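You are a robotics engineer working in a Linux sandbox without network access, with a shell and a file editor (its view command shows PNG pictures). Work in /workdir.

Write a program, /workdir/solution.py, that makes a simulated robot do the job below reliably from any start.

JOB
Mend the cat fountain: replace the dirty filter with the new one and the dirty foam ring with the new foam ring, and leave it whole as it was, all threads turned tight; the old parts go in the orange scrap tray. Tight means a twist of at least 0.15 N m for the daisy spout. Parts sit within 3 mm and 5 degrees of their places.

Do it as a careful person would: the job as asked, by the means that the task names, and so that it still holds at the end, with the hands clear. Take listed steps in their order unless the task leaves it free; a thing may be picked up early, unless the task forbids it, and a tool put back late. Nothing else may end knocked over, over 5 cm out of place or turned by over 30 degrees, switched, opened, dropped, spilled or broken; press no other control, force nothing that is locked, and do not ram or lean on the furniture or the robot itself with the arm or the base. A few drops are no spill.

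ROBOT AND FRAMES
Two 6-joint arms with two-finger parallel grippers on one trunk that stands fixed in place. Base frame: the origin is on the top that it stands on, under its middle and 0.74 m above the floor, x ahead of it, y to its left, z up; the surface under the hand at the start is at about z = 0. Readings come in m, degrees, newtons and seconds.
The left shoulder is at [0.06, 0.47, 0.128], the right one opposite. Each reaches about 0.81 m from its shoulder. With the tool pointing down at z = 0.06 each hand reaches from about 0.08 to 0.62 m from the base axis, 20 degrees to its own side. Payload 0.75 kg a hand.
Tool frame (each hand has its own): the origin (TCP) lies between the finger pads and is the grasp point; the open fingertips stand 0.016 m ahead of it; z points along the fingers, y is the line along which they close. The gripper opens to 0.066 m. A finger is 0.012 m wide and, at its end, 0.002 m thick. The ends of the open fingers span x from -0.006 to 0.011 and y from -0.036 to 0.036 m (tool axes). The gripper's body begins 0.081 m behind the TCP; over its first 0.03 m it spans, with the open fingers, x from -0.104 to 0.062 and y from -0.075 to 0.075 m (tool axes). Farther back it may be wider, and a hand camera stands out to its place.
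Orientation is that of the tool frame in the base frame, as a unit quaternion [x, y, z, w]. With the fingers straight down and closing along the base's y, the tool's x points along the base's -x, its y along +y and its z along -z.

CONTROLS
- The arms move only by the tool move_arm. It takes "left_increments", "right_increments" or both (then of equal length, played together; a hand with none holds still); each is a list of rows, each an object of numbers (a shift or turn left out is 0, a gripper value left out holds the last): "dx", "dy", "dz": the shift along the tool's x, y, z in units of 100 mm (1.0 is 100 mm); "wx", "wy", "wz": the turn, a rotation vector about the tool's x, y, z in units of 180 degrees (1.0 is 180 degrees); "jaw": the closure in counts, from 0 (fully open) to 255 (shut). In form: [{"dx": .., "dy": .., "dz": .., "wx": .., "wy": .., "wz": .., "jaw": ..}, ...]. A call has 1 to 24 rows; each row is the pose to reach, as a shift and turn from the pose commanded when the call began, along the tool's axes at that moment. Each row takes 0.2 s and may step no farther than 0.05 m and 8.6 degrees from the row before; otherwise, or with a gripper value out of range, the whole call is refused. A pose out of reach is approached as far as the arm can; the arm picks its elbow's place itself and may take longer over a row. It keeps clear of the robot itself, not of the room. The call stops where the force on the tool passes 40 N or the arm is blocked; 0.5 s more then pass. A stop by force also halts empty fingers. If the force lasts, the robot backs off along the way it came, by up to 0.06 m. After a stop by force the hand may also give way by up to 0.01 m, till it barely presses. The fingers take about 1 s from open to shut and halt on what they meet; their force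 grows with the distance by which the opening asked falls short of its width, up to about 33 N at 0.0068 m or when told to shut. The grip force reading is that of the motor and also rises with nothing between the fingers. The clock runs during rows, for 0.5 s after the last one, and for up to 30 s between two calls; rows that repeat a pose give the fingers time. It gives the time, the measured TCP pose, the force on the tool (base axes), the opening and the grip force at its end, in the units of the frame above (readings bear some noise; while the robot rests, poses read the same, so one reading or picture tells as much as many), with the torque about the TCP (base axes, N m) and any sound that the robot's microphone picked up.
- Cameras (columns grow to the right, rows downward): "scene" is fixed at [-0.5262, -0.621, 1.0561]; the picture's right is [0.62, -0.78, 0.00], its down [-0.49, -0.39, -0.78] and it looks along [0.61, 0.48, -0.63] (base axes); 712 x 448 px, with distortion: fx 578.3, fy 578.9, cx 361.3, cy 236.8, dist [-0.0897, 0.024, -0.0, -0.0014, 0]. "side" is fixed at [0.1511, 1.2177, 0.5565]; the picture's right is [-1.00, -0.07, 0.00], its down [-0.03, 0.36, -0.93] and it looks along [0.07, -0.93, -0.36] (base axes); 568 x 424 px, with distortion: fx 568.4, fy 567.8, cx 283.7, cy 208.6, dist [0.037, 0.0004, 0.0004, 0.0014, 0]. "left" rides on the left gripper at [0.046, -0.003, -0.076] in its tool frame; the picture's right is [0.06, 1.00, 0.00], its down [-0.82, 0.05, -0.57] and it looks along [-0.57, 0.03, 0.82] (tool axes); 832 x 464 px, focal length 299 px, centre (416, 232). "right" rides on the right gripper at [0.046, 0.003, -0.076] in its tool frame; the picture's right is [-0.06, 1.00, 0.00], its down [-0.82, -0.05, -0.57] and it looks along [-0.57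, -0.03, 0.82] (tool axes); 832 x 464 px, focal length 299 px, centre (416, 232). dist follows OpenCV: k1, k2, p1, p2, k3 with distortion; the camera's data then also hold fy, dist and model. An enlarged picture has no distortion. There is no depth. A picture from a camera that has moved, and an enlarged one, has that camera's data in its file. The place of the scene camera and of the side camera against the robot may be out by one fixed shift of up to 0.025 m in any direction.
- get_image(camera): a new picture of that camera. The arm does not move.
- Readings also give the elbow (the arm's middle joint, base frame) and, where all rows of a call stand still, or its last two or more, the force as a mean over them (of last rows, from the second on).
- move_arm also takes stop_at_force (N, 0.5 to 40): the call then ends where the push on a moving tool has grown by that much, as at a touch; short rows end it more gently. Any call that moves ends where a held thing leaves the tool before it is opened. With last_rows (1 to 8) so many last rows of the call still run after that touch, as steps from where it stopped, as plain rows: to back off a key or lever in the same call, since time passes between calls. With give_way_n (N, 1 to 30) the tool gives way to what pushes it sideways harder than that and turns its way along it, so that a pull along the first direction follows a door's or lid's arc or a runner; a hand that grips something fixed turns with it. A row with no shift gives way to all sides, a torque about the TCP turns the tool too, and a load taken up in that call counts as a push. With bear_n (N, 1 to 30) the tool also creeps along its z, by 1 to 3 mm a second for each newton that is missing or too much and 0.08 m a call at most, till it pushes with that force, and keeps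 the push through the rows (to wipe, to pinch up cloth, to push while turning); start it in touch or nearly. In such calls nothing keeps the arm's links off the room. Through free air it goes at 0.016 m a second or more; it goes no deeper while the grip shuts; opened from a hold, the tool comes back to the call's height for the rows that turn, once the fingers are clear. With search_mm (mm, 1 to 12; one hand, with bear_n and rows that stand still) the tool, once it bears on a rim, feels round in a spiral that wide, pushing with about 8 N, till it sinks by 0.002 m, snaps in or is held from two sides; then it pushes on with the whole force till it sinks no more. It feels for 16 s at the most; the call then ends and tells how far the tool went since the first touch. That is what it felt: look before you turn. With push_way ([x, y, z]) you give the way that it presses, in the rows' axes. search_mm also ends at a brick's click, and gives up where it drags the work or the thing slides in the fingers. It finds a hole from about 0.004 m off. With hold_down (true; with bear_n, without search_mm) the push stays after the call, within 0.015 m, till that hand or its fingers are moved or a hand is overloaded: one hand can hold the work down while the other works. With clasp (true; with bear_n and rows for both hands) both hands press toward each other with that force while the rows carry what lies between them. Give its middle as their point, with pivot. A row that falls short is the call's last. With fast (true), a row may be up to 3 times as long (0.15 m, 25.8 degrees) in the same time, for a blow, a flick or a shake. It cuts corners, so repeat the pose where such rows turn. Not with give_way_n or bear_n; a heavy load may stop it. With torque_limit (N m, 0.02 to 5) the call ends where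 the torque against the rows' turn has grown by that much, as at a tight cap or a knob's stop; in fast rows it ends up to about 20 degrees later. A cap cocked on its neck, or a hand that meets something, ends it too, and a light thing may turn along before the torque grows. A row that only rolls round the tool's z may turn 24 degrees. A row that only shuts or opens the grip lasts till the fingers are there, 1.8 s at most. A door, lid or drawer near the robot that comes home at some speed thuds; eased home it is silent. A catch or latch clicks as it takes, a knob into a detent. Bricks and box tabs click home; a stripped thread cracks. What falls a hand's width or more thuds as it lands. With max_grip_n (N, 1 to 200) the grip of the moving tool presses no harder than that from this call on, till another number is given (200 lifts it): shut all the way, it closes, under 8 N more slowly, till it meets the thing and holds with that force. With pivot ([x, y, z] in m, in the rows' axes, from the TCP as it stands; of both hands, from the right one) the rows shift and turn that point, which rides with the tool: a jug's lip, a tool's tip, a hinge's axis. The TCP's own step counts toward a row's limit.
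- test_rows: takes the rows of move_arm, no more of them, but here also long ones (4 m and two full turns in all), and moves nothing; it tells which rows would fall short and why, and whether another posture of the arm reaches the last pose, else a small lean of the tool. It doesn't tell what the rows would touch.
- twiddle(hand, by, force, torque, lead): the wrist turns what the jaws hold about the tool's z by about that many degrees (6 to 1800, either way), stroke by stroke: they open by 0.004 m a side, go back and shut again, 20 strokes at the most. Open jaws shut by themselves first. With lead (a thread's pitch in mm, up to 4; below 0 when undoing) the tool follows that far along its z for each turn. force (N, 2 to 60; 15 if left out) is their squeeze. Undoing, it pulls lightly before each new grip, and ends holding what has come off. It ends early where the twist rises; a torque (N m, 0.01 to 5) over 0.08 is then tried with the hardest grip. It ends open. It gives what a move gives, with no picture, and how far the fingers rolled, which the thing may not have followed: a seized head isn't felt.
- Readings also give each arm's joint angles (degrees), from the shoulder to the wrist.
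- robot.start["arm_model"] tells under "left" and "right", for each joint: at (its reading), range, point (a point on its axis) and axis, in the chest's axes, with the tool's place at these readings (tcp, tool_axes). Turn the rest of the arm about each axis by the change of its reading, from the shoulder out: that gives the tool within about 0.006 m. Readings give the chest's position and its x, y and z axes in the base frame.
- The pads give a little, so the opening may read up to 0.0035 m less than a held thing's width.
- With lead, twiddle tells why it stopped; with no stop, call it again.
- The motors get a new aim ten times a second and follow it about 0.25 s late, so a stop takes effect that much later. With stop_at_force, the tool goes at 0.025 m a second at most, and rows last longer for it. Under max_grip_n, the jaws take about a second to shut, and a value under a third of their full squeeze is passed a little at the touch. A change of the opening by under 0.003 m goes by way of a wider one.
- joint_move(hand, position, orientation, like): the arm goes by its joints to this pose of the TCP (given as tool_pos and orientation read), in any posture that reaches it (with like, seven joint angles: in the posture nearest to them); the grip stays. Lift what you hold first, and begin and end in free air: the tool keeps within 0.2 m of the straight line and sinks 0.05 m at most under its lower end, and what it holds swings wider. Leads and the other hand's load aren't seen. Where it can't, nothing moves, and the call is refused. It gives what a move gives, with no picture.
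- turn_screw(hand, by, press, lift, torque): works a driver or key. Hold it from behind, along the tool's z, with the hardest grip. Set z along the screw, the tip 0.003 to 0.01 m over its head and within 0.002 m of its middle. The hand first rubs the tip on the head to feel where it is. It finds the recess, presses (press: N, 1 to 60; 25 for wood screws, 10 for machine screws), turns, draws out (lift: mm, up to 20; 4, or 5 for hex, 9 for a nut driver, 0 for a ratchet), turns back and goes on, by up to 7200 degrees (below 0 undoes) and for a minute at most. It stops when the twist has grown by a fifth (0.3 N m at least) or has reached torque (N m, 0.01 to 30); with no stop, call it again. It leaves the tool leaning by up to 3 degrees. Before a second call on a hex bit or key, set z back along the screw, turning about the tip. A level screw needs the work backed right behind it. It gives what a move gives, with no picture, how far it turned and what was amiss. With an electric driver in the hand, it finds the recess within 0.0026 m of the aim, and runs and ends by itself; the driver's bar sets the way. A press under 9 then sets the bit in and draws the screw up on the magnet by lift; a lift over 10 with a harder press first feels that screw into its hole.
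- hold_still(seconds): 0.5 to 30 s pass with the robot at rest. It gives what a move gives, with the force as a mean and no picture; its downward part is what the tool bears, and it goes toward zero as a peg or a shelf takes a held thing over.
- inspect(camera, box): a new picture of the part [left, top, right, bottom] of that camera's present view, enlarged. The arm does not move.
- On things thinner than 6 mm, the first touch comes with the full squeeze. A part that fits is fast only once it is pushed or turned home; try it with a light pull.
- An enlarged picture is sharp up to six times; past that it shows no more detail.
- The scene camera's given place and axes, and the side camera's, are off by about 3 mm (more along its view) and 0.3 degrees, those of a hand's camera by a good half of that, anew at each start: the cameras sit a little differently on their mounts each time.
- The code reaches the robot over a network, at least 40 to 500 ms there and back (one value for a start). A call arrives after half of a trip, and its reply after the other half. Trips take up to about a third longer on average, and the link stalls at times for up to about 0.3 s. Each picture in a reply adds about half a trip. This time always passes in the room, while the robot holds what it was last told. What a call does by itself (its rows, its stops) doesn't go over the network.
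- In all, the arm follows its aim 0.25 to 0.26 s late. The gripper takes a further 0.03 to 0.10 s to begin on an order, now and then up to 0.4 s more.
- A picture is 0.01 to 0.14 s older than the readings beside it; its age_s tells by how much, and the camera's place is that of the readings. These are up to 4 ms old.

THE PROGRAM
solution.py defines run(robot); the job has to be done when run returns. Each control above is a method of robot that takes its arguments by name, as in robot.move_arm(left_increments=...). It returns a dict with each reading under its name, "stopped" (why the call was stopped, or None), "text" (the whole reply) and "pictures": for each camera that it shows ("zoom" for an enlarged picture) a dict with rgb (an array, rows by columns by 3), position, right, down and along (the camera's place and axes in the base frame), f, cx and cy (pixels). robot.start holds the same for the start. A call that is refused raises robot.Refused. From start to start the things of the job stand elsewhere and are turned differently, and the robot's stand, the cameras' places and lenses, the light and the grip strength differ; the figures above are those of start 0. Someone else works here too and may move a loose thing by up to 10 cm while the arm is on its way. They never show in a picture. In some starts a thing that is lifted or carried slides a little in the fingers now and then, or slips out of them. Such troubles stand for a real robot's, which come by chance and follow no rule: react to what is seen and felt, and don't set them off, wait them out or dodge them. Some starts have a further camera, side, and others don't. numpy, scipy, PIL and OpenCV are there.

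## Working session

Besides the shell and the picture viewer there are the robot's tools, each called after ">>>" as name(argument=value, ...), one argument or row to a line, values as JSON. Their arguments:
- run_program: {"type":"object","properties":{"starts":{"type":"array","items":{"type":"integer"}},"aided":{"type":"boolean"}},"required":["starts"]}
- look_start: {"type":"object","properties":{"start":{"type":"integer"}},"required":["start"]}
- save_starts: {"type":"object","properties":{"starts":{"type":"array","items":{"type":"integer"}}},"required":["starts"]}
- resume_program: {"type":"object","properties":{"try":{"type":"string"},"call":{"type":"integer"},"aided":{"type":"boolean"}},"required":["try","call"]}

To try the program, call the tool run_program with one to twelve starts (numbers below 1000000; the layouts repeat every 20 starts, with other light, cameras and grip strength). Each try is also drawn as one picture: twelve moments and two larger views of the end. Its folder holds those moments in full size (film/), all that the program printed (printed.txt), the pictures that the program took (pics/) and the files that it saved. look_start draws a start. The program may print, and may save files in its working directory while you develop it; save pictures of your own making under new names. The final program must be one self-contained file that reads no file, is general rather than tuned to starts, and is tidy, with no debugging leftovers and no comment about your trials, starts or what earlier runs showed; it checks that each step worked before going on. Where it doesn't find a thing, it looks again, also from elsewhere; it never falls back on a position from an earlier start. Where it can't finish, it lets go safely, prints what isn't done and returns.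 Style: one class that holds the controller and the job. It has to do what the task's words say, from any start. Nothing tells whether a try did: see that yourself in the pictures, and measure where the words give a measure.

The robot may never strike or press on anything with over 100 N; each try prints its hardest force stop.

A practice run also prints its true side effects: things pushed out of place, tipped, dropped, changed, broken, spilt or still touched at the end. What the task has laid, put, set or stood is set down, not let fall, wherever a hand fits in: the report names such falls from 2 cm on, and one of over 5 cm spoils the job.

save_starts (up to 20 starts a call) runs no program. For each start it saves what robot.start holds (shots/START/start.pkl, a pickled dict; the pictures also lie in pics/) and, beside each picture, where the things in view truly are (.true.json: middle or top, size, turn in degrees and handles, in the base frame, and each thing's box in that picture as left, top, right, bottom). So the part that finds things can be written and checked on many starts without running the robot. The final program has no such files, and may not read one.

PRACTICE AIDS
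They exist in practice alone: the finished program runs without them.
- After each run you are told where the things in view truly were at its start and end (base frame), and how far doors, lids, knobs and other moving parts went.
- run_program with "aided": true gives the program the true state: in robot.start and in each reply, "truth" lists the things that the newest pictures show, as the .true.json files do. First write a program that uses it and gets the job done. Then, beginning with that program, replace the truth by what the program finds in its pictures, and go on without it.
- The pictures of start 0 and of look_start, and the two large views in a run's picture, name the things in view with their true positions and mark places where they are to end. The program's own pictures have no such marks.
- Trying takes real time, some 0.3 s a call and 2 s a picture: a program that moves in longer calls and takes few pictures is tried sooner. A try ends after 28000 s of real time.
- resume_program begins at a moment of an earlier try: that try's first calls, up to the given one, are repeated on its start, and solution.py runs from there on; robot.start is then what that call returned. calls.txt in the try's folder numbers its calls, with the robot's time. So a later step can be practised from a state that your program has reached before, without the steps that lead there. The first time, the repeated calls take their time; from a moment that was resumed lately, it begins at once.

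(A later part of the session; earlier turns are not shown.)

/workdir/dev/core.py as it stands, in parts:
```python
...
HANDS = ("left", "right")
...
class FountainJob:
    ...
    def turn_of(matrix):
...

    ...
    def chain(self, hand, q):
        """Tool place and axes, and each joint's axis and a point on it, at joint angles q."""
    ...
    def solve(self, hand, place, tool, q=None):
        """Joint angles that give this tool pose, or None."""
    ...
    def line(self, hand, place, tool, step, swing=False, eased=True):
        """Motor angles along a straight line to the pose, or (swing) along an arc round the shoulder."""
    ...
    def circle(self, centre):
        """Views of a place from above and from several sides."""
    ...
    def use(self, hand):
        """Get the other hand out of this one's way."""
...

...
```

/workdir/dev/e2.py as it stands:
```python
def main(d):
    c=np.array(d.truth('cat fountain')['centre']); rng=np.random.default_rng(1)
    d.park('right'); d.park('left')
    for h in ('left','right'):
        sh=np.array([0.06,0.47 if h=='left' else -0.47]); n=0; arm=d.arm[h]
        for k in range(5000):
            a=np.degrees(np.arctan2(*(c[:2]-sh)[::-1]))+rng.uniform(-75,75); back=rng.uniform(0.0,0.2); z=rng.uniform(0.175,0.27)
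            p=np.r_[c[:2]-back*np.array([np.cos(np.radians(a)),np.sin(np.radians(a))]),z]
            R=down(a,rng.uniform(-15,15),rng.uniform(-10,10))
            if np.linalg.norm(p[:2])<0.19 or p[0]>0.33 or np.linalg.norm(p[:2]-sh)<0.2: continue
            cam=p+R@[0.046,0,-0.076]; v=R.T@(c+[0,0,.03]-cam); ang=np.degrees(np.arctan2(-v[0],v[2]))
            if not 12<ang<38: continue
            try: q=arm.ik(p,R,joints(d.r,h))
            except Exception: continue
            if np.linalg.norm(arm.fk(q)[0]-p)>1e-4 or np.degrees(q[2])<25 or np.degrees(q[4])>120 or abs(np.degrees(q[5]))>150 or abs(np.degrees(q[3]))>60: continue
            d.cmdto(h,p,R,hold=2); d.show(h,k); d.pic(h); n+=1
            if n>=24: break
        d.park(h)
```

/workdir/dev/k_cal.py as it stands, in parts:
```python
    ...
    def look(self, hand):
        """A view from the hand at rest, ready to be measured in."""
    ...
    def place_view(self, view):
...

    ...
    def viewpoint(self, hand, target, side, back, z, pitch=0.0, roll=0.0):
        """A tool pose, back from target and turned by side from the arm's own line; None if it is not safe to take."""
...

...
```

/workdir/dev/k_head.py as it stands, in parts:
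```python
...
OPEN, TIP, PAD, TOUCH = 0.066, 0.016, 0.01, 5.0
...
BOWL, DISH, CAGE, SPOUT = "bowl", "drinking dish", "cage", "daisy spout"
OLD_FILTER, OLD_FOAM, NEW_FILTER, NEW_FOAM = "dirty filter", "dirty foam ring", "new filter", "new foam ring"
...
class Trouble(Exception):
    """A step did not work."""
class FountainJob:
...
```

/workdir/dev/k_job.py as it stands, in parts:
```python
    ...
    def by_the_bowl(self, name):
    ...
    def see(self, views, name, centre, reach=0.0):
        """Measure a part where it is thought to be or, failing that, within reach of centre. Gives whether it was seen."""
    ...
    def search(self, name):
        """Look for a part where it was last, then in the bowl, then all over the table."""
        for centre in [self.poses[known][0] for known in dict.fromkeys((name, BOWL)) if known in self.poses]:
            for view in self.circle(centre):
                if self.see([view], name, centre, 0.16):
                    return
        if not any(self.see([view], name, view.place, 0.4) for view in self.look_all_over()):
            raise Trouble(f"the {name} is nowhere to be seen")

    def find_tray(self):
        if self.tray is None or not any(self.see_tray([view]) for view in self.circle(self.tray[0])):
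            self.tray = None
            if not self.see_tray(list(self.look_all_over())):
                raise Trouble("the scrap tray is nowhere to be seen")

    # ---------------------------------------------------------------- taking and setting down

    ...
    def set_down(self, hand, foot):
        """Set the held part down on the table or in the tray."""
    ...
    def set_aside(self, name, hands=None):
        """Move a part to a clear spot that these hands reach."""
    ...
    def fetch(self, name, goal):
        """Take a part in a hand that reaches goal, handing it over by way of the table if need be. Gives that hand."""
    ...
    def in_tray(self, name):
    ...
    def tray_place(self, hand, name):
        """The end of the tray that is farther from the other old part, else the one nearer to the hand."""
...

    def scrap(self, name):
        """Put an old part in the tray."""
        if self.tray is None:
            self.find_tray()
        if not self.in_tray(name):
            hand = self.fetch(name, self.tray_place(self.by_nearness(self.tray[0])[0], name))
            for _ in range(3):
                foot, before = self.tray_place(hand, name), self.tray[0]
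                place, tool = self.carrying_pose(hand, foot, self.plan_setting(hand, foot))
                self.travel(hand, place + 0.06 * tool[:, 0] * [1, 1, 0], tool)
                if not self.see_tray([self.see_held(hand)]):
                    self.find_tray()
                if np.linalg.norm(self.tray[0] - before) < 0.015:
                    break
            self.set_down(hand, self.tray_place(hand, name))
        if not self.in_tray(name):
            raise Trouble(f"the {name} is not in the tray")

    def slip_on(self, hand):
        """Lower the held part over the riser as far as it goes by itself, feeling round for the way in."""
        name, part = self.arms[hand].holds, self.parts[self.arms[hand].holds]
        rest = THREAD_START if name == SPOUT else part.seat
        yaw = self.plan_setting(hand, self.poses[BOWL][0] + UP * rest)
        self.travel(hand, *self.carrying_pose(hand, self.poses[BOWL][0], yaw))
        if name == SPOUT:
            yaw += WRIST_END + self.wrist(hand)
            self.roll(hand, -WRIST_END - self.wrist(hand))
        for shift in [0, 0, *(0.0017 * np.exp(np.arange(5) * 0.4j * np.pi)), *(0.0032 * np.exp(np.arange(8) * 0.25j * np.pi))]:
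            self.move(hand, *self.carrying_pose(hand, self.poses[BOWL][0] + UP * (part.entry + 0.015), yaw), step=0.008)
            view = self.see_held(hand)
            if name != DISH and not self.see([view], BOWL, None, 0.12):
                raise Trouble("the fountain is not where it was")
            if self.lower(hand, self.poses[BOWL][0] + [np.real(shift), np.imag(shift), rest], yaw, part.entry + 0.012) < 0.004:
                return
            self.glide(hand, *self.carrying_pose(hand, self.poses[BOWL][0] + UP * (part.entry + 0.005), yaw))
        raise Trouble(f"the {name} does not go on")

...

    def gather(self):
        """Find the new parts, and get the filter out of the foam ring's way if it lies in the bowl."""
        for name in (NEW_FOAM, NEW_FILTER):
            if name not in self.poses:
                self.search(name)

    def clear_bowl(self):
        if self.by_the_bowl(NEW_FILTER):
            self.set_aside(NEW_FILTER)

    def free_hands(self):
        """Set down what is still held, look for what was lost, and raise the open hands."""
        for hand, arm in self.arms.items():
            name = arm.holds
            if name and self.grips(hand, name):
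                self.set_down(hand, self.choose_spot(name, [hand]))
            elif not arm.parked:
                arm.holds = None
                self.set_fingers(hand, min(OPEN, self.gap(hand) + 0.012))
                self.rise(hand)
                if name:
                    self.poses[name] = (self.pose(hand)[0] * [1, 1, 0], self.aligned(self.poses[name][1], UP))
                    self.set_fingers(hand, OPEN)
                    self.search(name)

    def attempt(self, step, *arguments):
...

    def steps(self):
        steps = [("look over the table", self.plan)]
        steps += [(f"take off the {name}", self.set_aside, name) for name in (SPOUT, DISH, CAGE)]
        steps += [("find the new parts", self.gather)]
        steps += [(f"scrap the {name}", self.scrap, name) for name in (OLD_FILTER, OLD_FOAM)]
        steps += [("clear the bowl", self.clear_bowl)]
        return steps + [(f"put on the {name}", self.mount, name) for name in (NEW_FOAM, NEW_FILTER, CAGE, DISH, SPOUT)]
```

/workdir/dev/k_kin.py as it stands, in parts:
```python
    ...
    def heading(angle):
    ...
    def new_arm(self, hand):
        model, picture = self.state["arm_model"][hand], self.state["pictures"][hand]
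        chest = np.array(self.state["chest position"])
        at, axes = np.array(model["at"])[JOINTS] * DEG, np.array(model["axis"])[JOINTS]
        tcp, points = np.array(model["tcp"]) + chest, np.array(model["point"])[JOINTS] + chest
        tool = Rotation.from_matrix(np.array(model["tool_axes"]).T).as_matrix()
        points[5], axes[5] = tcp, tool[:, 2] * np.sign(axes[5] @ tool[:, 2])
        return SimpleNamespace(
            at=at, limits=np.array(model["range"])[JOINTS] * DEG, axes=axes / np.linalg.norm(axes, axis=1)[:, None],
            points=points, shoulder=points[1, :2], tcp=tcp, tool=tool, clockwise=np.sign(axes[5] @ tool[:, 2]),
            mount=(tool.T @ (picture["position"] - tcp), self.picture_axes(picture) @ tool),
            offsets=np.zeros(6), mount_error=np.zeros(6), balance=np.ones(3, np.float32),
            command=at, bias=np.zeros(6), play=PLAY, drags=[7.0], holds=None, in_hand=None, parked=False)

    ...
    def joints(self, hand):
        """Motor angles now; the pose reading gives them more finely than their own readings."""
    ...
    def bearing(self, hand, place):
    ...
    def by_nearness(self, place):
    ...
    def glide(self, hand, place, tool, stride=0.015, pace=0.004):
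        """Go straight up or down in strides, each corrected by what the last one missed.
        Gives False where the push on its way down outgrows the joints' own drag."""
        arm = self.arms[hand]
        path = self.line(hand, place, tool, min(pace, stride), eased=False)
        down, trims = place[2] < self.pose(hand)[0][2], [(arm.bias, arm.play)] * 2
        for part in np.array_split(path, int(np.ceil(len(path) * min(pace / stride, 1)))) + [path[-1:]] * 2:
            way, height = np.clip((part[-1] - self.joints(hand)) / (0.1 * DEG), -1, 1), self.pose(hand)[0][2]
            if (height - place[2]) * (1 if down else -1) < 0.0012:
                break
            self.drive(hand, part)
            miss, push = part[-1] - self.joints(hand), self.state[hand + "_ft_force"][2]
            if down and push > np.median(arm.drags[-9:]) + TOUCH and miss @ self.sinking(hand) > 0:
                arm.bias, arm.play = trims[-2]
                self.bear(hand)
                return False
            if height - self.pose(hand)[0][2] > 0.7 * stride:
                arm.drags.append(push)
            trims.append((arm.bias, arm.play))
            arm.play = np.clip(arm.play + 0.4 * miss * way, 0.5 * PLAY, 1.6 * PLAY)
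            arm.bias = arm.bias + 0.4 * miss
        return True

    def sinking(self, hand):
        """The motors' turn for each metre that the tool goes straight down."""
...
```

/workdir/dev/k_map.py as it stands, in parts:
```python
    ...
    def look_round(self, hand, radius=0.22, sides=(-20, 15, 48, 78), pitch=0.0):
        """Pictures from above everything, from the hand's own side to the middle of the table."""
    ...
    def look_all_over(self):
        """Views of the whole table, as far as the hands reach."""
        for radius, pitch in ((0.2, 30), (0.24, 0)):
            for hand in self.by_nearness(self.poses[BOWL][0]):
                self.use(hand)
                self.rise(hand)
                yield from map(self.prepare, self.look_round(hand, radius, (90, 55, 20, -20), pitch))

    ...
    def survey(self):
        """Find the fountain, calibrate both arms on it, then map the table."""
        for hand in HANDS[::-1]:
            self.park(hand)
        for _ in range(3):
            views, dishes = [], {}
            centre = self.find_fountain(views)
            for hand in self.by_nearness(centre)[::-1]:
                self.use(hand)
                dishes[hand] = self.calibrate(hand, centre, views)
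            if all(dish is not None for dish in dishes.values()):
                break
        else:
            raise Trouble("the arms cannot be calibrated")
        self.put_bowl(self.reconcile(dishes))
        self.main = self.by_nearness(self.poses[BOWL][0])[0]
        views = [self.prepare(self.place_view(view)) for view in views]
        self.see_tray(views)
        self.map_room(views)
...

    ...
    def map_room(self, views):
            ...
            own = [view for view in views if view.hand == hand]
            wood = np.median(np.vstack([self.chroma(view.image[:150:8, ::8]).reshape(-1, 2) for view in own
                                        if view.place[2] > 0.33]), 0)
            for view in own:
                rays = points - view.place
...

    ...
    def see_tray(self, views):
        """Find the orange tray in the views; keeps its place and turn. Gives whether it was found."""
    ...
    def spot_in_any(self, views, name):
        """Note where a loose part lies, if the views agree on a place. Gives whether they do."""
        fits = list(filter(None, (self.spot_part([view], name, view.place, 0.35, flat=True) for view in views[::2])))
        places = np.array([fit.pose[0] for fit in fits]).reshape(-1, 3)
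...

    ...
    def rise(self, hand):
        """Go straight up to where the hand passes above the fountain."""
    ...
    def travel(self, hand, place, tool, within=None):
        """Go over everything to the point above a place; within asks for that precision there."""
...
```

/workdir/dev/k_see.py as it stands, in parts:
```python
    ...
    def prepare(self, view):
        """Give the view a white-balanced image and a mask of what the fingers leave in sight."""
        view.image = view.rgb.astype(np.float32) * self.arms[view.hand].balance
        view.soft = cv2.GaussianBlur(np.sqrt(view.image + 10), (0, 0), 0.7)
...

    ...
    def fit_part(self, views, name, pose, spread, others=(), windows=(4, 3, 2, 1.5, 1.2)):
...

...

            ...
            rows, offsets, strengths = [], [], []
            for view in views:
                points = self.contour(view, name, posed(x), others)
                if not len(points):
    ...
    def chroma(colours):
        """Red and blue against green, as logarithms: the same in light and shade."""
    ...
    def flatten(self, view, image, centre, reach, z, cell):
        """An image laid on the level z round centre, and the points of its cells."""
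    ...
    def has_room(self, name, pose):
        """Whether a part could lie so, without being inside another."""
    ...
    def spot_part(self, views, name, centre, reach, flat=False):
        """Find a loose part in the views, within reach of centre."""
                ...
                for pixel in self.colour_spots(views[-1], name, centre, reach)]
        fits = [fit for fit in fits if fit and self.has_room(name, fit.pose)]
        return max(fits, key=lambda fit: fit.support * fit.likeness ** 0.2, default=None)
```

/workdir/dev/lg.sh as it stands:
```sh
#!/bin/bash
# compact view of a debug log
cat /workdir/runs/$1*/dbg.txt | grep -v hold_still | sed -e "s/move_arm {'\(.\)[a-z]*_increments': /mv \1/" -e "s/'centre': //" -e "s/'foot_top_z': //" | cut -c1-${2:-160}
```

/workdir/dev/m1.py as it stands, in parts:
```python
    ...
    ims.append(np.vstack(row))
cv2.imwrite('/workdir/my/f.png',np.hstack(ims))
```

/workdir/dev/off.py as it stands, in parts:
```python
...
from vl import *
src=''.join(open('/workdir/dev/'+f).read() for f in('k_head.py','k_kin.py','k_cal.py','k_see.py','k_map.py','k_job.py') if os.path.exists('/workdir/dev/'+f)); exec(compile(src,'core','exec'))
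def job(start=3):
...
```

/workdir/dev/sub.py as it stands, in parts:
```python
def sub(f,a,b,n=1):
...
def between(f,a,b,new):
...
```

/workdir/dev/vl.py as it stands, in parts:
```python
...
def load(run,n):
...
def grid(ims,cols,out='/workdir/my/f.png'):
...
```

```bash
cd /workdir/dev; ls ../runs/*/dyn.pkl; cat > d1.py <<'E'
from off import *
import sys
s=job(3)
rows=[]
for f in sorted(glob.glob('/workdir/runs/*/dyn.pkl')):
    fh=open(f,'rb')
    while True:
        try: rows.append(pickle.load(fh))
        except EOFError: break
print(len(rows))
D=[]
for n,h,q0,cmd,q,bias,play,F,M,k,holds,r in rows:
    p,R,ax,pt=s.chain(h,q); J=np.vstack([np.cross(ax,p-pt).T,ax.T]); tau=J.T@np.r_[F,M]
    p0=s.chain(h,q0)[0]; sk=np.linalg.solve(J,np.r_[0,0,-1,0,0,0.])
    D.append((n,h,np.degrees(q-q0),np.degrees(cmd-q),tau,(p-p0)*1e3,F,sk,k,np.degrees(bias),q))
import matplotlib; matplotlib.use('Agg'); import matplotlib.pyplot as plt
fig,A=plt.subplots(2,6,figsize=(22,9))
for i,h in enumerate(('left','right')):
    for j in range(6):
        d=[x for x in D if x[1]==h]
        A[i,j].scatter([x[3][j] for x in d],[x[4][j] for x in d],c=[np.clip(x[2][j]/0.1,-1,1) for x in d],s=8,cmap='coolwarm'); A[i,j].set_title(f'{h} j{j} tau vs cmd-q'); A[i,j].grid()
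plt.tight_layout(); plt.savefig('/workdir/my/f.png',dpi=70)
for x in D:
    if x[5][2]<-1.5 and np.hypot(*x[5][:2])<2 and x[8]<=4: print(x[0],x[1][0],'dz %.1f'%x[5][2],'Fz',x[6][2],'sink',x[7].round(1),'tau',x[4].round(2))
E
python d1.py | awk 'NR%2==1' | head -70
```

```text
../runs/021_start3/dyn.pkl
367Traceback (most recent call last):
  File "/workdir/dev/d1.py", line 16, in <module>
    import matplotlib; matplotlib.use('Agg'); import matplotlib.pyplot as plt
    ^^^^^^^^^^^^^^^^^
ModuleNotFoundError: No module named 'matplotlib'
```

View /workdir/my/f.png

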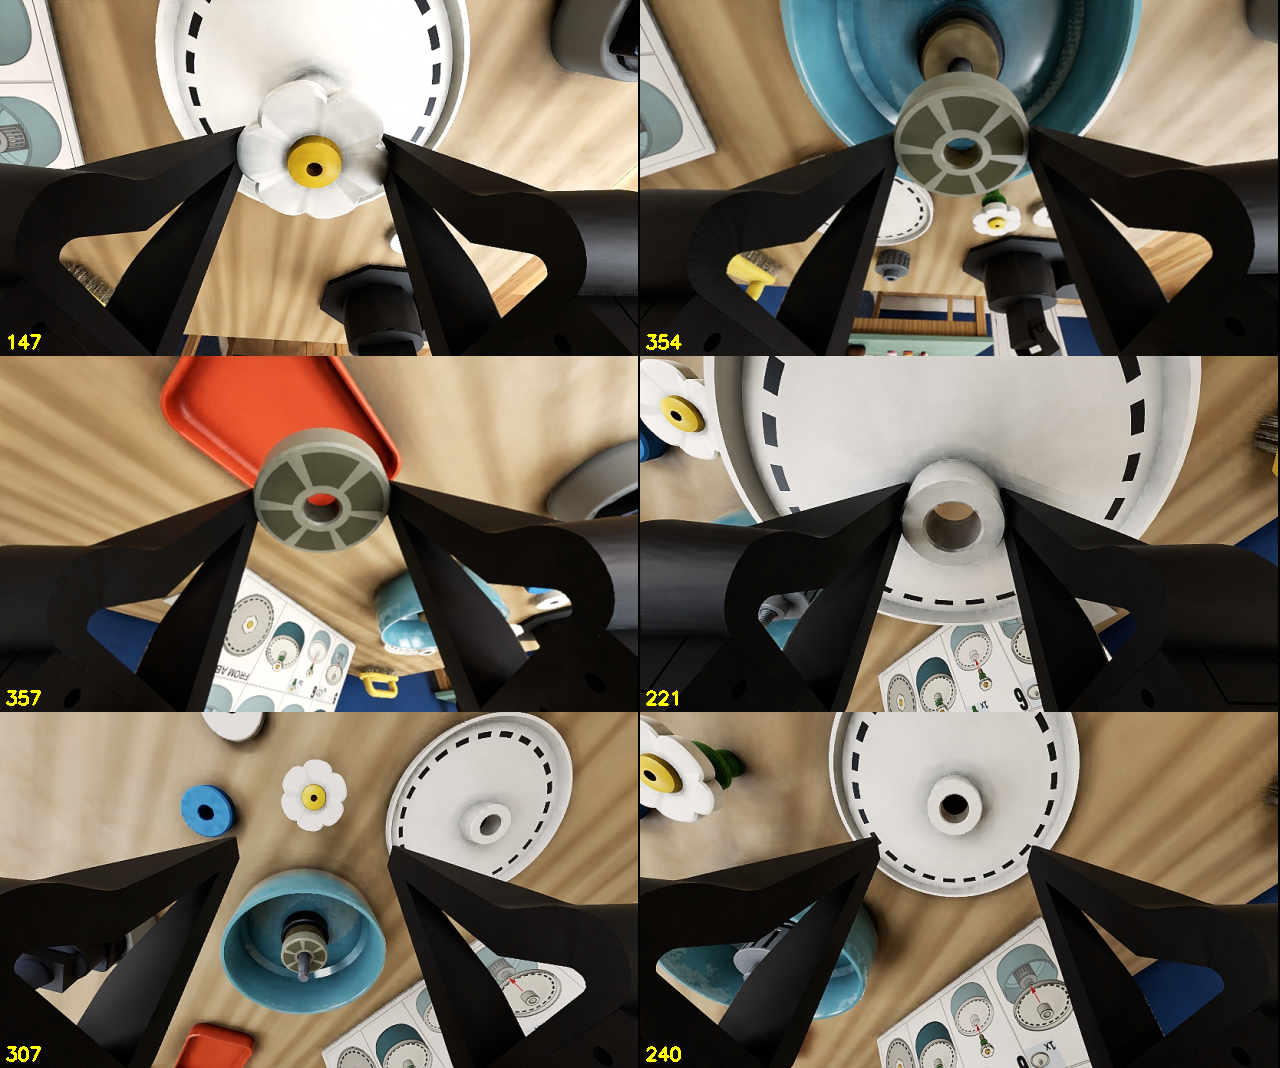

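```bash
cd /workdir/dev; cat >> vl.py <<'E'
def scatter(x,y,c=None,title='',size=(300,300),xl=None,yl=None):
    x=np.asarray(x,float); y=np.asarray(y,float); W,H=size; im=np.full((H,W,3),255,np.uint8)
    xl=xl or (x.min()-1e-6,x.max()+1e-6); yl=yl or (y.min()-1e-6,y.max()+1e-6)
    X=lambda v:int(20+(v-xl[0])/(xl[1]-xl[0])*(W-30)); Y=lambda v:int(H-20-(v-yl[0])/(yl[1]-yl[0])*(H-40))
    cv2.line(im,(X(0),0),(X(0),H),(200,200,200)); cv2.line(im,(0,Y(0)),(W,Y(0)),(200,200,200))
    for i in range(len(x)):
        k=0 if c is None else c[i]; cv2.circle(im,(X(x[i]),Y(y[i])),2,(int(max(0,-k)*255),int((1-abs(k))*160),int(max(0,k)*255)),-1)
    cv2.putText(im,title,(3,12),0,0.42,(0,0,0)); cv2.putText(im,'x %.3g..%.3g y %.3g..%.3g'%(*xl,*yl),(3,H-4),0,0.4,(0,0,0)); cv2.rectangle(im,(0,0),(W-1,H-1),(0,0,0)); return im
E
python - <<'E'
t=open('d1.py').read()
i=t.index('import matplotlib'); j=t.index('for x in D:\n    if')
t=t[:i]+'''ims=[]
for h in ('left','right'):
    for j in range(6):
        d=[x for x in D if x[1]==h]
        ims.append(scatter([x[3][j] for x in d],[x[4][j] for x in d],[np.clip(x[2][j]/0.1,-1,1) for x in d],f'{h} j{j} tau vs cmd-q',(260,300)))
grid(ims,6)
'''+t[j:]
open('d1.py','w').write(t)
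E
python d1.py | awk 'NR%2==1' | head -60
```

```text
367
319 r dz -4.6 Fz 4.8 sink [-0.   0.3  2.8  0.  -3.1 -0.2] tau [-0.05 -2.83 -3.15 -0.   -1.57  0.02]
322 r dz -1.9 Fz 4.5 sink [-0.   0.5  2.5  0.1 -2.9 -0.2] tau [ 0.05 -2.6  -1.65  0.17 -0.28  0.05]
341 r dz -1.7 Fz 6.4 sink [ 0.   2.6  1.5  1.1 -4.  -1.5] tau [-0.18 -1.57 -1.54  0.13  0.03  0.03]
343 r dz -2.6 Fz 6.5 sink [ 0.   2.7  1.4  1.1 -4.  -1.5] tau [ 0.1  -1.66 -1.78  0.13 -0.06 -0.04]
355 r dz -5.0 Fz 3.2 sink [ 0.   1.7  1.1  0.1 -2.8 -0.1] tau [ 0.28 -1.33  0.29  0.06  0.45 -0.02]
357 r dz -2.9 Fz 5.6 sink [ 0.   1.7  1.1  0.1 -2.8 -0.1] tau [ 0.03 -2.27 -1.43  0.14  0.05  0.03]
359 r dz -2.0 Fz 8.2 sink [ 0.   1.8  1.   0.1 -2.8 -0.1] tau [ 0.28 -3.66 -2.75  0.11 -0.39  0.03]
380 r dz -9.0 Fz 4.9 sink [-0.   1.5  1.1  0.1 -2.7 -0.2] tau [-0.17 -2.16 -1.61  0.05 -0.09  0.02]
394 r dz -3.2 Fz 5.4 sink [ 0.   2.4  1.4  0.3 -3.7 -0.4] tau [-0.07 -0.97  0.29 -0.06  0.93 -0.  ]
396 r dz -2.7 Fz 5.6 sink [ 0.   2.4  1.3  0.3 -3.7 -0.4] tau [ 0.2  -1.46 -1.66  0.28 -0.03  0.03]
398 r dz -2.9 Fz 2.4 sink [ 0.   2.5  1.2  0.3 -3.7 -0.4] tau [-0.24  0.07  2.19 -0.22  1.4  -0.01]
400 r dz -2.9 Fz 6.2 sink [ 0.   2.6  1.2  0.3 -3.8 -0.4] tau [-0.09 -1.62 -1.63 -0.1   0.02 -0.09]
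421 r dz -5.9 Fz 3.6 sink [-0.   0.5  2.5  0.1 -2.9 -0.2] tau [ 0.39 -2.1  -2.21  0.11 -0.97 -0.01]
423 r dz -9.3 Fz 5.3 sink [-0.   0.7  2.1  0.1 -2.8 -0.2] tau [ 0.02 -3.11 -2.47 -0.01 -0.72 -0.01]
499 r dz -3.2 Fz 5.6 sink [ 0.   3.2  1.7  2.5 -4.5 -3.3] tau [-0.2  -0.89 -0.36 -0.01  0.46  0.01]
501 r dz -2.3 Fz 7.2 sink [ 0.   3.4  1.7  2.8 -4.5 -3.6] tau [-0.07 -1.26 -1.18  0.02  0.29 -0.07]
503 r dz -4.3 Fz 6.0 sink [ 0.   3.5  1.6  3.  -4.5 -3.8] tau [ 0.19 -1.13 -1.5   0.2   0.11 -0.06]
505 r dz -1.9 Fz 2.4 sink [ 0.   3.6  1.5  3.2 -4.5 -3.9] tau [ 0.15  0.64  3.42 -0.45  1.86  0.02]
527 l dz -7.2 Fz 6.6 sink [-0.   2.5  1.3  0.1 -3.8 -0.2] tau [ 0.03 -1.75 -1.87  0.   -0.07 -0.03]
529 l dz -4.3 Fz 6.6 sink [-0.   2.7  1.2  0.2 -3.9 -0.3] tau [-0.37 -1.72 -1.65 -0.17 -0.   -0.01]
542 l dz -2.1 Fz 6.3 sink [-0.   1.   2.1  0.  -3.1 -0.1] tau [-0.55 -2.34 -2.21 -0.12 -0.2   0.03]
544 l dz -3.7 Fz 5.4 sink [-0.   1.   2.   0.  -3.  -0.1] tau [-0.2  -1.95 -1.72 -0.05 -0.02  0.01]
546 l dz -2.5 Fz 5.5 sink [-0.   1.1  2.   0.  -3.  -0.1] tau [-0.2  -2.04 -1.65 -0.07  0.02  0.02]
548 l dz -2.2 Fz 0.8 sink [-0.   1.1  1.9  0.  -3.  -0.1] tau [-0.39 -0.45 -4.56 -0.05 -2.75 -0.02]
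551 l dz -3.0 Fz 5.3 sink [-0.   1.2  1.8  0.  -3.  -0.1] tau [-0.61 -1.93 -1.55 -0.19  0.05  0.02]
553 l dz -2.7 Fz 5.5 sink [-0.   1.3  1.7  0.  -3.  -0.1] tau [-0.5  -2.11 -1.87 -0.11 -0.13  0.03]
555 l dz -3.3 Fz 5.0 sink [-0.   1.3  1.7  0.  -3.  -0.1] tau [ 0.07 -1.85 -1.65 -0.   -0.06 -0.  ]
557 l dz -2.5 Fz 5.2 sink [-0.   1.4  1.6  0.  -3.  -0.1] tau [-0.45 -2.13 -2.64 -0.08 -0.65  0.02]
559 l dz -3.0 Fz 4.7 sink [-0.   1.4  1.5  0.  -2.9 -0.1] tau [-0.64 -1.73 -1.14 -0.47  0.17 -0.12]
561 l dz -1.9 Fz 5.9 sink [-0.   1.5  1.5  0.1 -2.9 -0.1] tau [-0.44 -2.54 -3.04 -0.07 -0.79  0.01]
563 l dz -2.2 Fz 6.5 sink [-0.   1.5  1.4  0.  -2.9 -0.1] tau [-0.24 -2.78 -3.09 -0.22 -0.71 -0.06]
565 l dz -2.0 Fz 6.3 sink [-0.   1.6  1.3  0.1 -2.9 -0.1] tau [-1.14 -2.61 -2.62 -0.63 -0.46 -0.07]
567 l dz -2.0 Fz 5.8 sink [-0.   1.6  1.3  0.1 -2.9 -0.1] tau [-1.31 -2.44 -0.33 -0.45  0.49 -0.03]
603 l dz -7.5 Fz 6.6 sink [-0.   3.   1.3  0.1 -4.4 -0.2] tau [-0.29 -0.97 -1.15 -0.24  0.48 -0.01]
605 l dz -7.0 Fz 6.2 sink [-0.   3.3  1.2  0.1 -4.4 -0.2] tau [ 0.02 -0.81 -0.8   0.19  0.59  0.04]
612 l dz -9.5 Fz 2.7 sink [-0.   0.7  2.2 -0.  -2.9 -0. ] tau [ 0.42 -1.04 -0.16  0.32  0.55 -0.05]
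618 l dz -2.3 Fz 4.5 sink [-0.   0.8  2.1 -0.  -2.9 -0. ] tau [-0.12 -1.71 -2.24 -0.14 -0.55  0.05]
621 l dz -3.7 Fz 5.5 sink [-0.   0.9  2.  -0.  -2.9 -0. ] tau [-0.07 -2.09 -1.78 -0.02  0.05 -0.06]
623 l dz -2.6 Fz 4.4 sink [-0.   0.9  1.9 -0.  -2.8 -0. ] tau [ 0.01 -1.63 -1.51 -0.05  0.    0.02]
625 l dz -2.8 Fz 4.3 sink [-0.   1.   1.8 -0.  -2.8 -0. ] tau [ 0.4  -1.63 -1.66  0.12 -0.12 -0.02]
627 l dz -2.1 Fz 4.9 sink [-0.   1.   1.8 -0.  -2.8 -0. ] tau [-0.5  -1.84 -1.25 -0.28  0.29 -0.03]
629 l dz -2.4 Fz 0.7 sink [-0.   1.1  1.7 -0.  -2.8 -0. ] tau [-0.17 -0.6  -3.28 -0.18 -1.97  0.05]
631 l dz -3.3 Fz 5.6 sink [-0.   1.1  1.6  0.  -2.7 -0. ] tau [-0.27 -2.15 -1.48 -0.1   0.29 -0.04]
633 l dz -2.7 Fz 5.4 sink [-0.   1.2  1.5  0.  -2.7 -0. ] tau [ 0.29 -2.12 -1.74 -0.04  0.08 -0.07]
635 l dz -2.3 Fz 4.8 sink [-0.   1.2  1.5  0.  -2.7 -0. ] tau [-0.19 -1.93 -1.62 -0.2   0.03  0.02]
656 l dz -8.9 Fz 5.6 sink [-0.   2.3  1.8  0.2 -4.1 -0.3] tau [ 0.2  -1.06 -1.24  0.16  0.22  0.01]
658 l dz -8.5 Fz 5.9 sink [-0.   2.6  1.6  0.2 -4.3 -0.3] tau [ 0.28 -1.12 -1.11  0.17  0.28  0.  ]
672 l dz -2.3 Fz 5.0 sink [-0.   0.7  2.4  0.  -3.1 -0.1] tau [-0.46 -1.79 -1.37 -0.17  0.13 -0.02]
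674 l dz -3.2 Fz 5.6 sink [-0.   0.8  2.3  0.  -3.1 -0.1] tau [-0.32 -1.99 -1.74 -0.05 -0.01  0.  ]
676 l dz -2.4 Fz 0.4 sink [-0.   0.8  2.3  0.  -3.1 -0.1] tau [-0.08  0.26 -3.81 -0.03 -2.59 -0.01]
678 l dz -4.0 Fz 4.3 sink [-0.   0.9  2.2  0.  -3.1 -0.1] tau [ 0.17 -1.63 -0.82  0.11  0.34 -0.03]
680 l dz -1.8 Fz 3.7 sink [-0.   1.   2.1  0.  -3.1 -0.1] tau [ 0.68 -1.27 -2.67  0.3  -1.04 -0.  ]
682 l dz -4.2 Fz -1.8 sink [-0.   1.   2.1  0.  -3.1 -0.1] tau [-0.26  0.85  4.02 -0.17  2.39 -0.01]
685 l dz -1.6 Fz 4.8 sink [-0.   1.1  2.   0.  -3.  -0.1] tau [-0.26 -1.7  -1.39 -0.03  0.07  0.01]
687 l dz -2.1 Fz -1.0 sink [-0.   1.1  1.9  0.  -3.  -0.1] tau [ 0.04  0.24 -3.79  0.02 -2.61 -0.01]
689 l dz -4.4 Fz 5.4 sink [-0.   1.2  1.8  0.1 -3.  -0.1] tau [ 0.26 -2.02 -1.83  0.18 -0.11 -0.04]
691 l dz -1.8 Fz 3.5 sink [-0.   1.2  1.8  0.  -3.  -0.1] tau [-0.54 -1.03  0.3  -0.24  0.91  0.02]
693 l dz -2.4 Fz 4.8 sink [-0.   1.3  1.7  0.1 -3.  -0.1] tau [-0.75 -1.8  -1.86 -0.18 -0.24  0.04]
716 l dz -6.0 Fz 6.3 sink [-0.   1.9  1.6  0.1 -3.5 -0.2] tau [ 0.2  -1.74 -1.62  0.11  0.1  -0.01]
```

View /workdir/my/f.png

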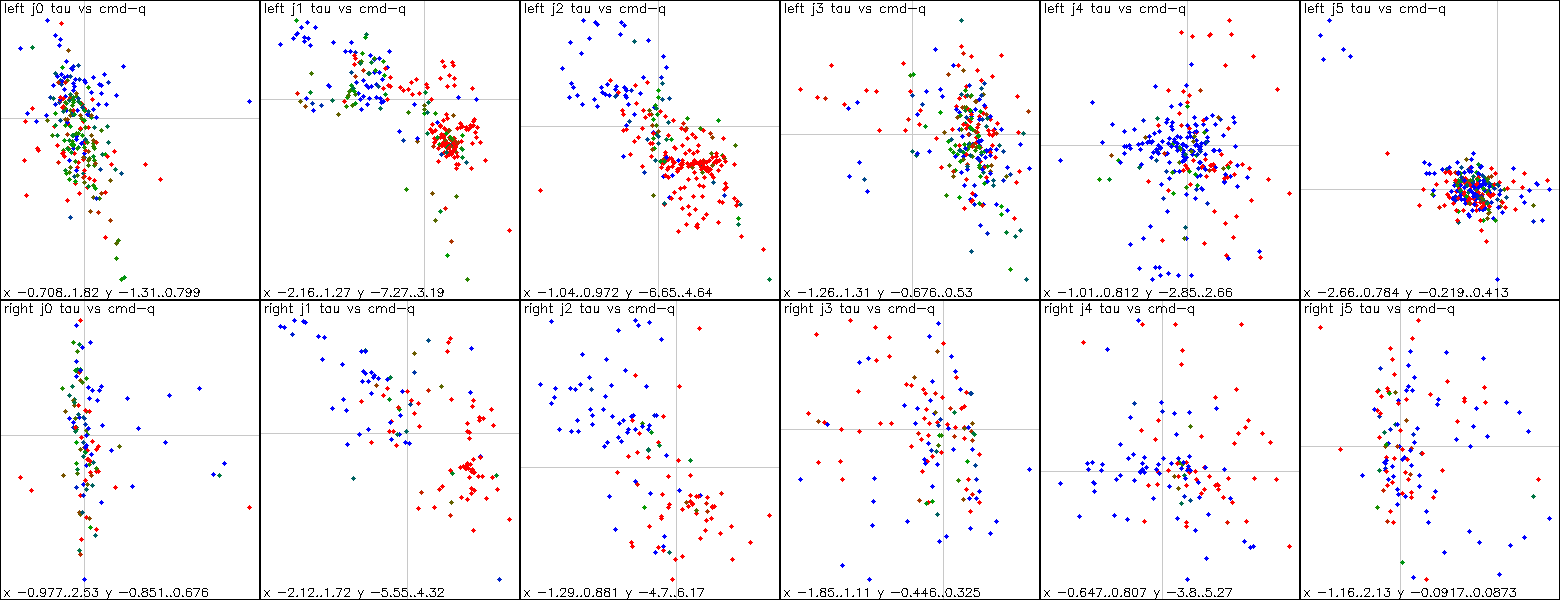

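```bash
cd /workdir/dev; cat > d2.py <<'E'
from off import *
for c in (307,410,859):
    d=pickle.load(open(f'/workdir/runs/021_start3/ck{c}.pkl','rb'))
    for h in HANDS: print(c,h,np.round(d['arms'][h].drags,1)[-25:], d['arms'][h].axes[5], d['arms'][h].tool[:,2])
s=job(3); a=s.arms['left']; q=a.at.copy(); q2=q+np.eye(6)[5]*0.3
(A,RA),(B,RB)=s.chain('left',q)[:2],s.chain('left',q2)[:2]; print(np.linalg.norm(A-B),s.turn_of(RA.T@RB))
E
python d2.py; ./lg.sh 021 150 | awk '/#316 /,/#323 /'
```

```text
307 left [7.] [ 0.0094 -0.0044  0.9999] [-0.0086  0.0044 -1.    ]
307 right [7.] [-0.0078 -0.0111 -0.9999] [-0.007  -0.0111 -0.9999]
410 left [7.] [ 0.0094 -0.0044  0.9999] [-0.0086  0.0044 -1.    ]
410 right [ 7.  -4.3 -2.1  2.8  1.4  3.2  5.1  5.6  5.9  4.9  5.4  5.4  5.6  6.4  2.4  6.4  6.2] [-0.0078 -0.0111 -0.9999] [-0.007  -0.0111 -0.9999]
859 left [ 6.3  5.5  4.7  5.   1.4  5.2  3.7  1.8  5.5  3.4  4.   4.9  4.5  3.7  6.5  5.6  5.6  6.9  6.2  6.   5.4  4.8  4.6  5.1 10.2] [ 0.0094 -0.0044  0.9999] [-0.0086  0.0044 -1.    ]
859 right [-2.1  2.8  1.4  3.2  5.1  5.6  5.9  4.9  5.4  5.4  5.6  6.4  2.4  6.4  6.2  3.6  3.6  5.   5.3  3.2  5.6  6.5  7.2  6.   7.7] [-0.0078 -0.0111 -0.9999] [-0.007  -0.0111 -0.9999]
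0.0 [ 0.   0.  -0.3]
#316 t=513 mv r9} p [227.1  95.1  96.4] tilt [2.9 9.6] yaw 73 F [-2.3, -9.2, -5.4] Mz -0.01 gap 66.2 0.0 
#317 t=515 mv r9} p [226.6  96.   94.2] tilt [2.8 9.7] yaw 73 F [-1.0, -1.5, -2.0] Mz 0.01 gap 66.2 0.0 
#318 t=516 mv r2} p [227.1  95.6  87.3] tilt [3.1 9.6] yaw 73 F [-7.3, -20.9, -4.3] Mz -0.04 gap 66.2 0.1 
#319 t=517 mv r2} p [227.2  96.8  82.7] tilt [3.1 9.9] yaw 73 F [2.6, 8.4, 4.8] Mz -0.02 gap 66.2 0.1 
#320 t=518 mv r2} p [227.1  95.   70.5] tilt [3.  9.6] yaw 74 F [-4.5, -12.4, -2.1] Mz -0.03 gap 66.2 0.1 
#321 t=519 mv r1} p [226.5  96.2  73. ] tilt [2.8 9.9] yaw 73 F [-7.2, -20.8, -1.0] Mz 0.04 gap 66.2 0.1 
#322 t=520 mv r1} p [227.8  96.5  71.1] tilt [ 3. 10.] yaw 73 F [0.2, 1.1, 4.5] Mz -0.03 gap 66.2 0.0 
#323 t=521 mv r1} p [227.8  95.3  69.3] tilt [2.9 9.8] yaw 73 F [-3.2, -10.6, -4.9] Mz -0.02 gap 66.2 0.1 
```

```bash
cd /workdir/dev; ls ../runs/021*/v | head -80 | grep png | tr '\n' ' '; python sheet.py 3 1500 ../runs/021_start3/v/{334,438,441,444,447,451}.png
```

```text
301.png 304.png 307.png 312.png 331.png 334.png 337.png 348.png 369.png 373.png 378.png 385.png 388.png 391.png 410.png 414.png 435.png 438.png 441.png 444.png 447.png 451.png 455.png 459.png 461.png 463.png 465.png 468.png 470.png 472.png 474.png 477.png 479.png 481.png 483.png 486.png 488.png 490.png 492.png 495.png 
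```

View /workdir/my/f.png

```text
read_image /workdir/my/f.png failed: ret.returncode=1, ret.stderr=b'convert: the picture is 4500x1672 pixels; each side may be at most 4096\n'
```

```bash
cd /workdir/dev; python sheet.py 3 520 ../runs/021_start3/v/{334,438,441,444,447,451}.png
```

```text
(no output)
```

View /workdir/my/f.png

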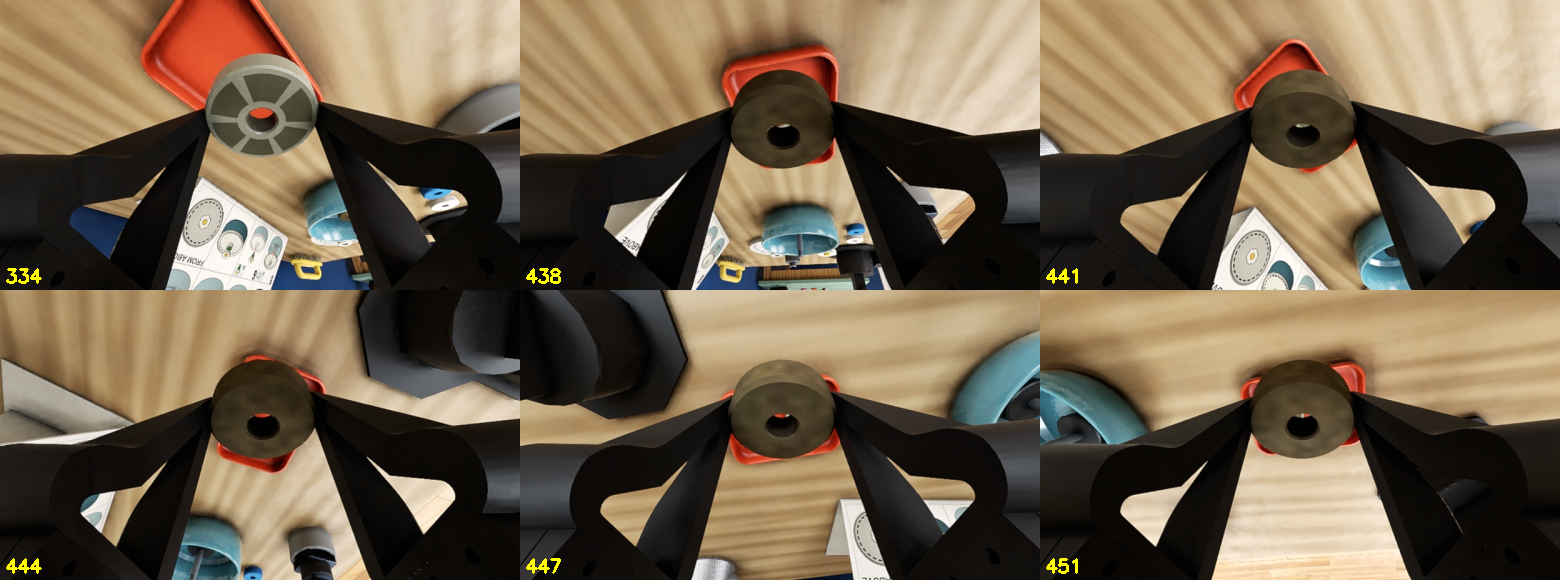

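```bash
cd /workdir/runs; for d in *; do echo "$d $(stat -c '%y' $d/solution.py | cut -c12-19) $(stat -c '%y' $d/film.png | cut -c12-19) calls=$(wc -l < $d/calls.txt) $(tail -1 $d/calls.txt | cut -c1-40)"; done; du -sh /workdir/runs; df -h /workdir | tail -1; nproc; ps aux --sort=-%cpu | head -5
```

```text
002_start1 18:46:47 00:00:00 calls=8 8 6.2 s test_rows
003_start3 18:49:28 00:00:00 calls=77 77 72.3 s move_arm
004_start11 18:55:35 00:00:00 calls=102 102 141.0 s move_arm
004_start19 18:55:35 00:00:00 calls=101 101 134.8 s move_arm
004_start26 18:55:32 00:00:00 calls=102 102 180.8 s move_arm
004_start6 18:55:37 00:00:00 calls=102 102 123.4 s move_arm
005_start3 19:06:34 00:00:00 calls=55 55 227.4 s inspect
006_start3 19:13:49 00:00:00 calls=591 591 542.9 s move_arm
006_start30 19:13:49 00:00:00 calls=591 591 545.6 s move_arm
007_start3 19:23:17 00:00:00 calls=104 104 189.8 s inspect
008_start3 19:30:22 00:00:00 calls=158 158 266.2 s get_image
009_start3 19:39:52 00:00:00 calls=265 265 403.0 s get_image
010_start3 19:46:09 00:00:00 calls=274 274 411.4 s move_arm
011_start3 19:49:10 00:00:00 calls=238 238 370.1 s move_arm
012_start3 19:51:53 00:00:00 calls=370 370 531.7 s inspect
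013_start3 19:56:11 00:00:00 calls=184 184 281.8 s get_image
014_start3 20:00:12 00:00:00 calls=288 288 357.1 s get_image
015_start0 20:09:21 00:00:00 calls=100 100 222.8 s get_image
015_start1 20:09:45 00:00:00 calls=112 112 268.7 s get_image
015_start12 20:10:09 00:00:00 calls=108 108 237.0 s get_image
015_start13 20:09:47 00:00:00 calls=91 91 208.4 s get_image
015_start16 20:09:53 00:00:00 calls=104 104 206.7 s get_image
015_start17 20:09:51 00:00:00 calls=105 105 211.7 s get_image
015_start5 20:09:21 00:00:00 calls=111 111 231.3 s get_image
015_start8 20:09:27 00:00:00 calls=75 75 158.0 s move_arm
015_start9 20:09:21 00:00:00 calls=108 108 243.0 s get_image
016_start3 20:21:11 00:00:00 calls=110 110 299.6 s move_arm
017_start1 20:29:47 00:00:00 calls=96 96 259.4 s move_arm
017_start12 20:29:50 00:00:00 calls=98 98 243.0 s move_arm
017_start3 20:29:49 00:00:00 calls=89 89 207.6 s move_arm
018_start12 21:19:44 00:00:00 calls=106 106 192.2 s move_arm
018_start13 21:19:44 00:00:00 calls=158 158 289.9 s get_image
018_start6 21:19:45 00:00:00 calls=108 108 178.0 s move_arm
019_start3 21:30:35 00:00:00 calls=471 471 877.1 s move_arm
020_start3 21:57:54 00:00:00 calls=412 412 648.0 s move_arm
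021_start3 22:11:51 00:00:00 calls=861 861 1314.7 s move_arm
1.5G	/workdir/runs
/dev/vda        252G  3.1G   79G   4% /
2
USER       PID %CPU %MEM    VSZ   RSS TTY      STAT START   TIME COMMAND
agent     5385 50.0  0.1   7112  4212 ?        R    23:15   0:00 ps aux --sort=-%cpu
agent     4983  7.1  0.0   5788  3100 ?        S    23:15   0:00 bash /dev/fd/3
root         1  0.6  0.3  67484 12992 ?        S<Ll 18:39   1:50 /process_api --firecracker-init --addr 0.0.0.0:2024 --max-ws-buffer-size 32768 --block-local-connections --log-vsock-port 5002 --control-vsock-port 5001 --listen-vsock-port 2024 --tcp-readiness-only --auth-required
```

```bash
cd /workdir/dev; python - <<'E'
from sub import *
# touch: upper quartile of recent drags, and the hand has to be held back too
sub('k_kin.py','''            miss, push = part[-1] - self.joints(hand), self.state[hand + "_ft_force"][2]
            if down and push > np.median(arm.drags[-9:]) + TOUCH and miss @ self.sinking(hand) > 0:
                arm.bias, arm.play = trims[-2]
''','''            miss, push = part[-1] - self.joints(hand), self.state[hand + "_ft_force"][2]
            lag = self.pose(hand)[0][2] - self.chain(hand, part[-1] + arm.offsets)[0][2]
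            if down and push > np.percentile(arm.drags[-25:], 75) + TOUCH and lag > 0.001:
                arm.bias, arm.play = trims[-2]
''')
sub('k_kin.py','drags=[7.0]','drags=[7.0] * 3') if False else None
sub('k_head.py','drags=[7.0]','drags=[7.0] * 3') if 'drags=[7.0]' in open('k_head.py').read() else sub('k_kin.py','drags=[7.0]','drags=[7.0] * 3')
# prepared views are copies, so that they need not be kept
sub('k_see.py','''        """Give the view a white-balanced image and a mask of what the fingers leave in sight."""
''','''        """The view with a white-balanced image, its edges and a mask of what the fingers leave in sight."""
        view = SimpleNamespace(**vars(view))
''')
sub('k_see.py','''        fits = [fit for fit in fits if fit and self.has_room(name, fit.pose)]''','''        fits = [fit for fit in fits if fit and fit.support > 0.65 and fit.count >= 40 and self.has_room(name, fit.pose)]''')
sub('k_map.py','''        views = [self.prepare(self.place_view(view)) for view in views]
''','''        views = [self.place_view(view) for view in views]
''')
sub('k_map.py','''        for radius, pitch in ((0.2, 30), (0.24, 0)):
            for hand in self.by_nearness(self.poses[BOWL][0]):
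                self.use(hand)
                self.rise(hand)
                yield from map(self.prepare, self.look_round(hand, radius, (90, 55, 20, -20), pitch))''','''        for radius, pitch in ((0.2, 30), (0.24, 0)):
            for hand in self.by_nearness(self.poses[BOWL][0]):
                self.use(hand)
                self.rise(hand)
                yield from self.look_round(hand, radius, (90, 55, 20, -20), pitch)''')
sub('k_map.py','''            wood = np.median(np.vstack([self.chroma(view.image[:150:8, ::8]).reshape(-1, 2) for view in own
                                        if view.place[2] > 0.33]), 0)
            for view in own:''','''            wood = np.median(np.vstack([self.chroma(view.rgb[:150:8, ::8] * self.arms[hand].balance).reshape(-1, 2)
                                        for view in own if view.place[2] > 0.33]), 0)
            for view in map(self.prepare, own):''')
sub('k_map.py','''        for view in views:
            colours, points = self.flatten(view, view.image, middle''','''        for view in map(self.prepare, views):
            colours, points = self.flatten(view, view.image, middle''')
sub('k_map.py','''        fits = list(filter(None, (self.spot_part([view], name, view.place, 0.35, flat=True) for view in views[::2])))''',
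'''        fits = list(filter(None, (self.spot_part([view], name, view.place, 0.35, flat=True) for view in map(self.prepare, views[::2]))))''')
sub('k_job.py','''        if not any(self.see([view], name, view.place, 0.4) for view in self.look_all_over()):''','''        if not any(self.see([view], name, view.place, 0.4) for view in map(self.prepare, self.look_all_over())):''')
between('k_job.py','    def find_tray(self):','    # ---------------------------------------------------------------- taking','''    def find_tray(self, hand):
        """Look at the tray, past the side of what the hand holds; failing that, look all over the table."""
        views = []
        for side, back in ((0.11, 0.0), (-0.11, 0.0), (0.11, 0.08), (-0.11, 0.08)) if self.tray else ():
            aim = self.tray[0][:2] + side * self.heading(self.bearing(hand, self.tray[0]) + np.pi / 2)
            pose = self.viewpoint(hand, aim, 0, back, 0.19)
            if pose:
                self.travel(hand, *pose)
                views.append(self.look(hand))
                if self.see_tray(views):
                    return
        self.tray = None
        if not self.see_tray(self.look_all_over()):
            raise Trouble("the scrap tray is nowhere to be seen")

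''')
between('k_job.py','    def scrap(self, name):','    def slip_on','''    def scrap(self, name):
        """Put an old part in the tray."""
        if self.tray is None:
            self.find_tray(self.main)
        if not self.in_tray(name):
            hand = self.fetch(name, self.tray_place(self.by_nearness(self.tray[0])[0], name))
            self.find_tray(hand)
            self.set_down(hand, self.tray_place(hand, name))
        if not self.in_tray(name):
            raise Trouble(f"the {name} is not in the tray")

''')
between('k_job.py','    def gather(self):','    def free_hands','''    def gather(self):
        """Find the new parts, so that the hands keep clear of them."""
        for name in (NEW_FOAM, NEW_FILTER):
            if name not in self.poses:
                self.search(name)

    def take_out(self, name):
        if self.by_the_bowl(name):
            self.set_aside(name)

''')
between('k_job.py','    def steps(self):',None,'''    def steps(self):
        steps = [("look over the table", self.plan)]
        steps += [(f"take off the {name}", self.take_out, name) for name in (SPOUT, DISH, CAGE)]
        steps += [("find the new parts", self.gather)]
        steps += [(f"scrap the {name}", self.scrap, name) for name in (OLD_FILTER, OLD_FOAM)]
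        steps += [("clear the bowl", self.take_out, NEW_FILTER)]
        return steps + [(f"put on the {name}", self.mount, name) for name in (NEW_FOAM, NEW_FILTER, CAGE, DISH, SPOUT)]

    def withdraw(self):
        """Let go of everything safely and take both hands away."""
        for action, *arguments in [(self.free_hands,)] + [(self.park, hand) for hand in HANDS]:
            try:
                action(*arguments)
            except Trouble as trouble:
                print(f"While withdrawing: {trouble}.")

    def mend(self):
        steps = self.steps()
        for done, (_, step, *arguments) in enumerate(steps):
            try:
                self.attempt(step, *arguments)
            except Trouble as trouble:
                print(f"Giving up: {trouble}. Not done: {', '.join(what for what, *_ in steps[done:])}.")
                break
        else:
            print("The fountain is mended and the old parts are in the tray.")
        self.withdraw()
''')
E
cat > k_end.py <<'E'


def run(robot):
    FountainJob(robot).mend()
E
cat > mkfinal.sh <<'E'
#!/bin/bash
cd /workdir/dev; cat k_head.py k_kin.py k_cal.py k_see.py k_map.py k_job.py k_end.py > ../solution.py
E
chmod +x mkfinal.sh; grep -n "look_all_over\|see_tray" k_*.py | grep -v "_v1\|_old"
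```

```text
k_job.py:80:        if not any(self.see([view], name, view.place, 0.4) for view in map(self.prepare, self.look_all_over())):
k_job.py:92:                if self.see_tray(views):
k_job.py:95:        if not self.see_tray(self.look_all_over()):
k_map.py:12:    def look_all_over(self):
k_map.py:50:        self.see_tray(views)
k_map.py:88:    def see_tray(self, views):
```

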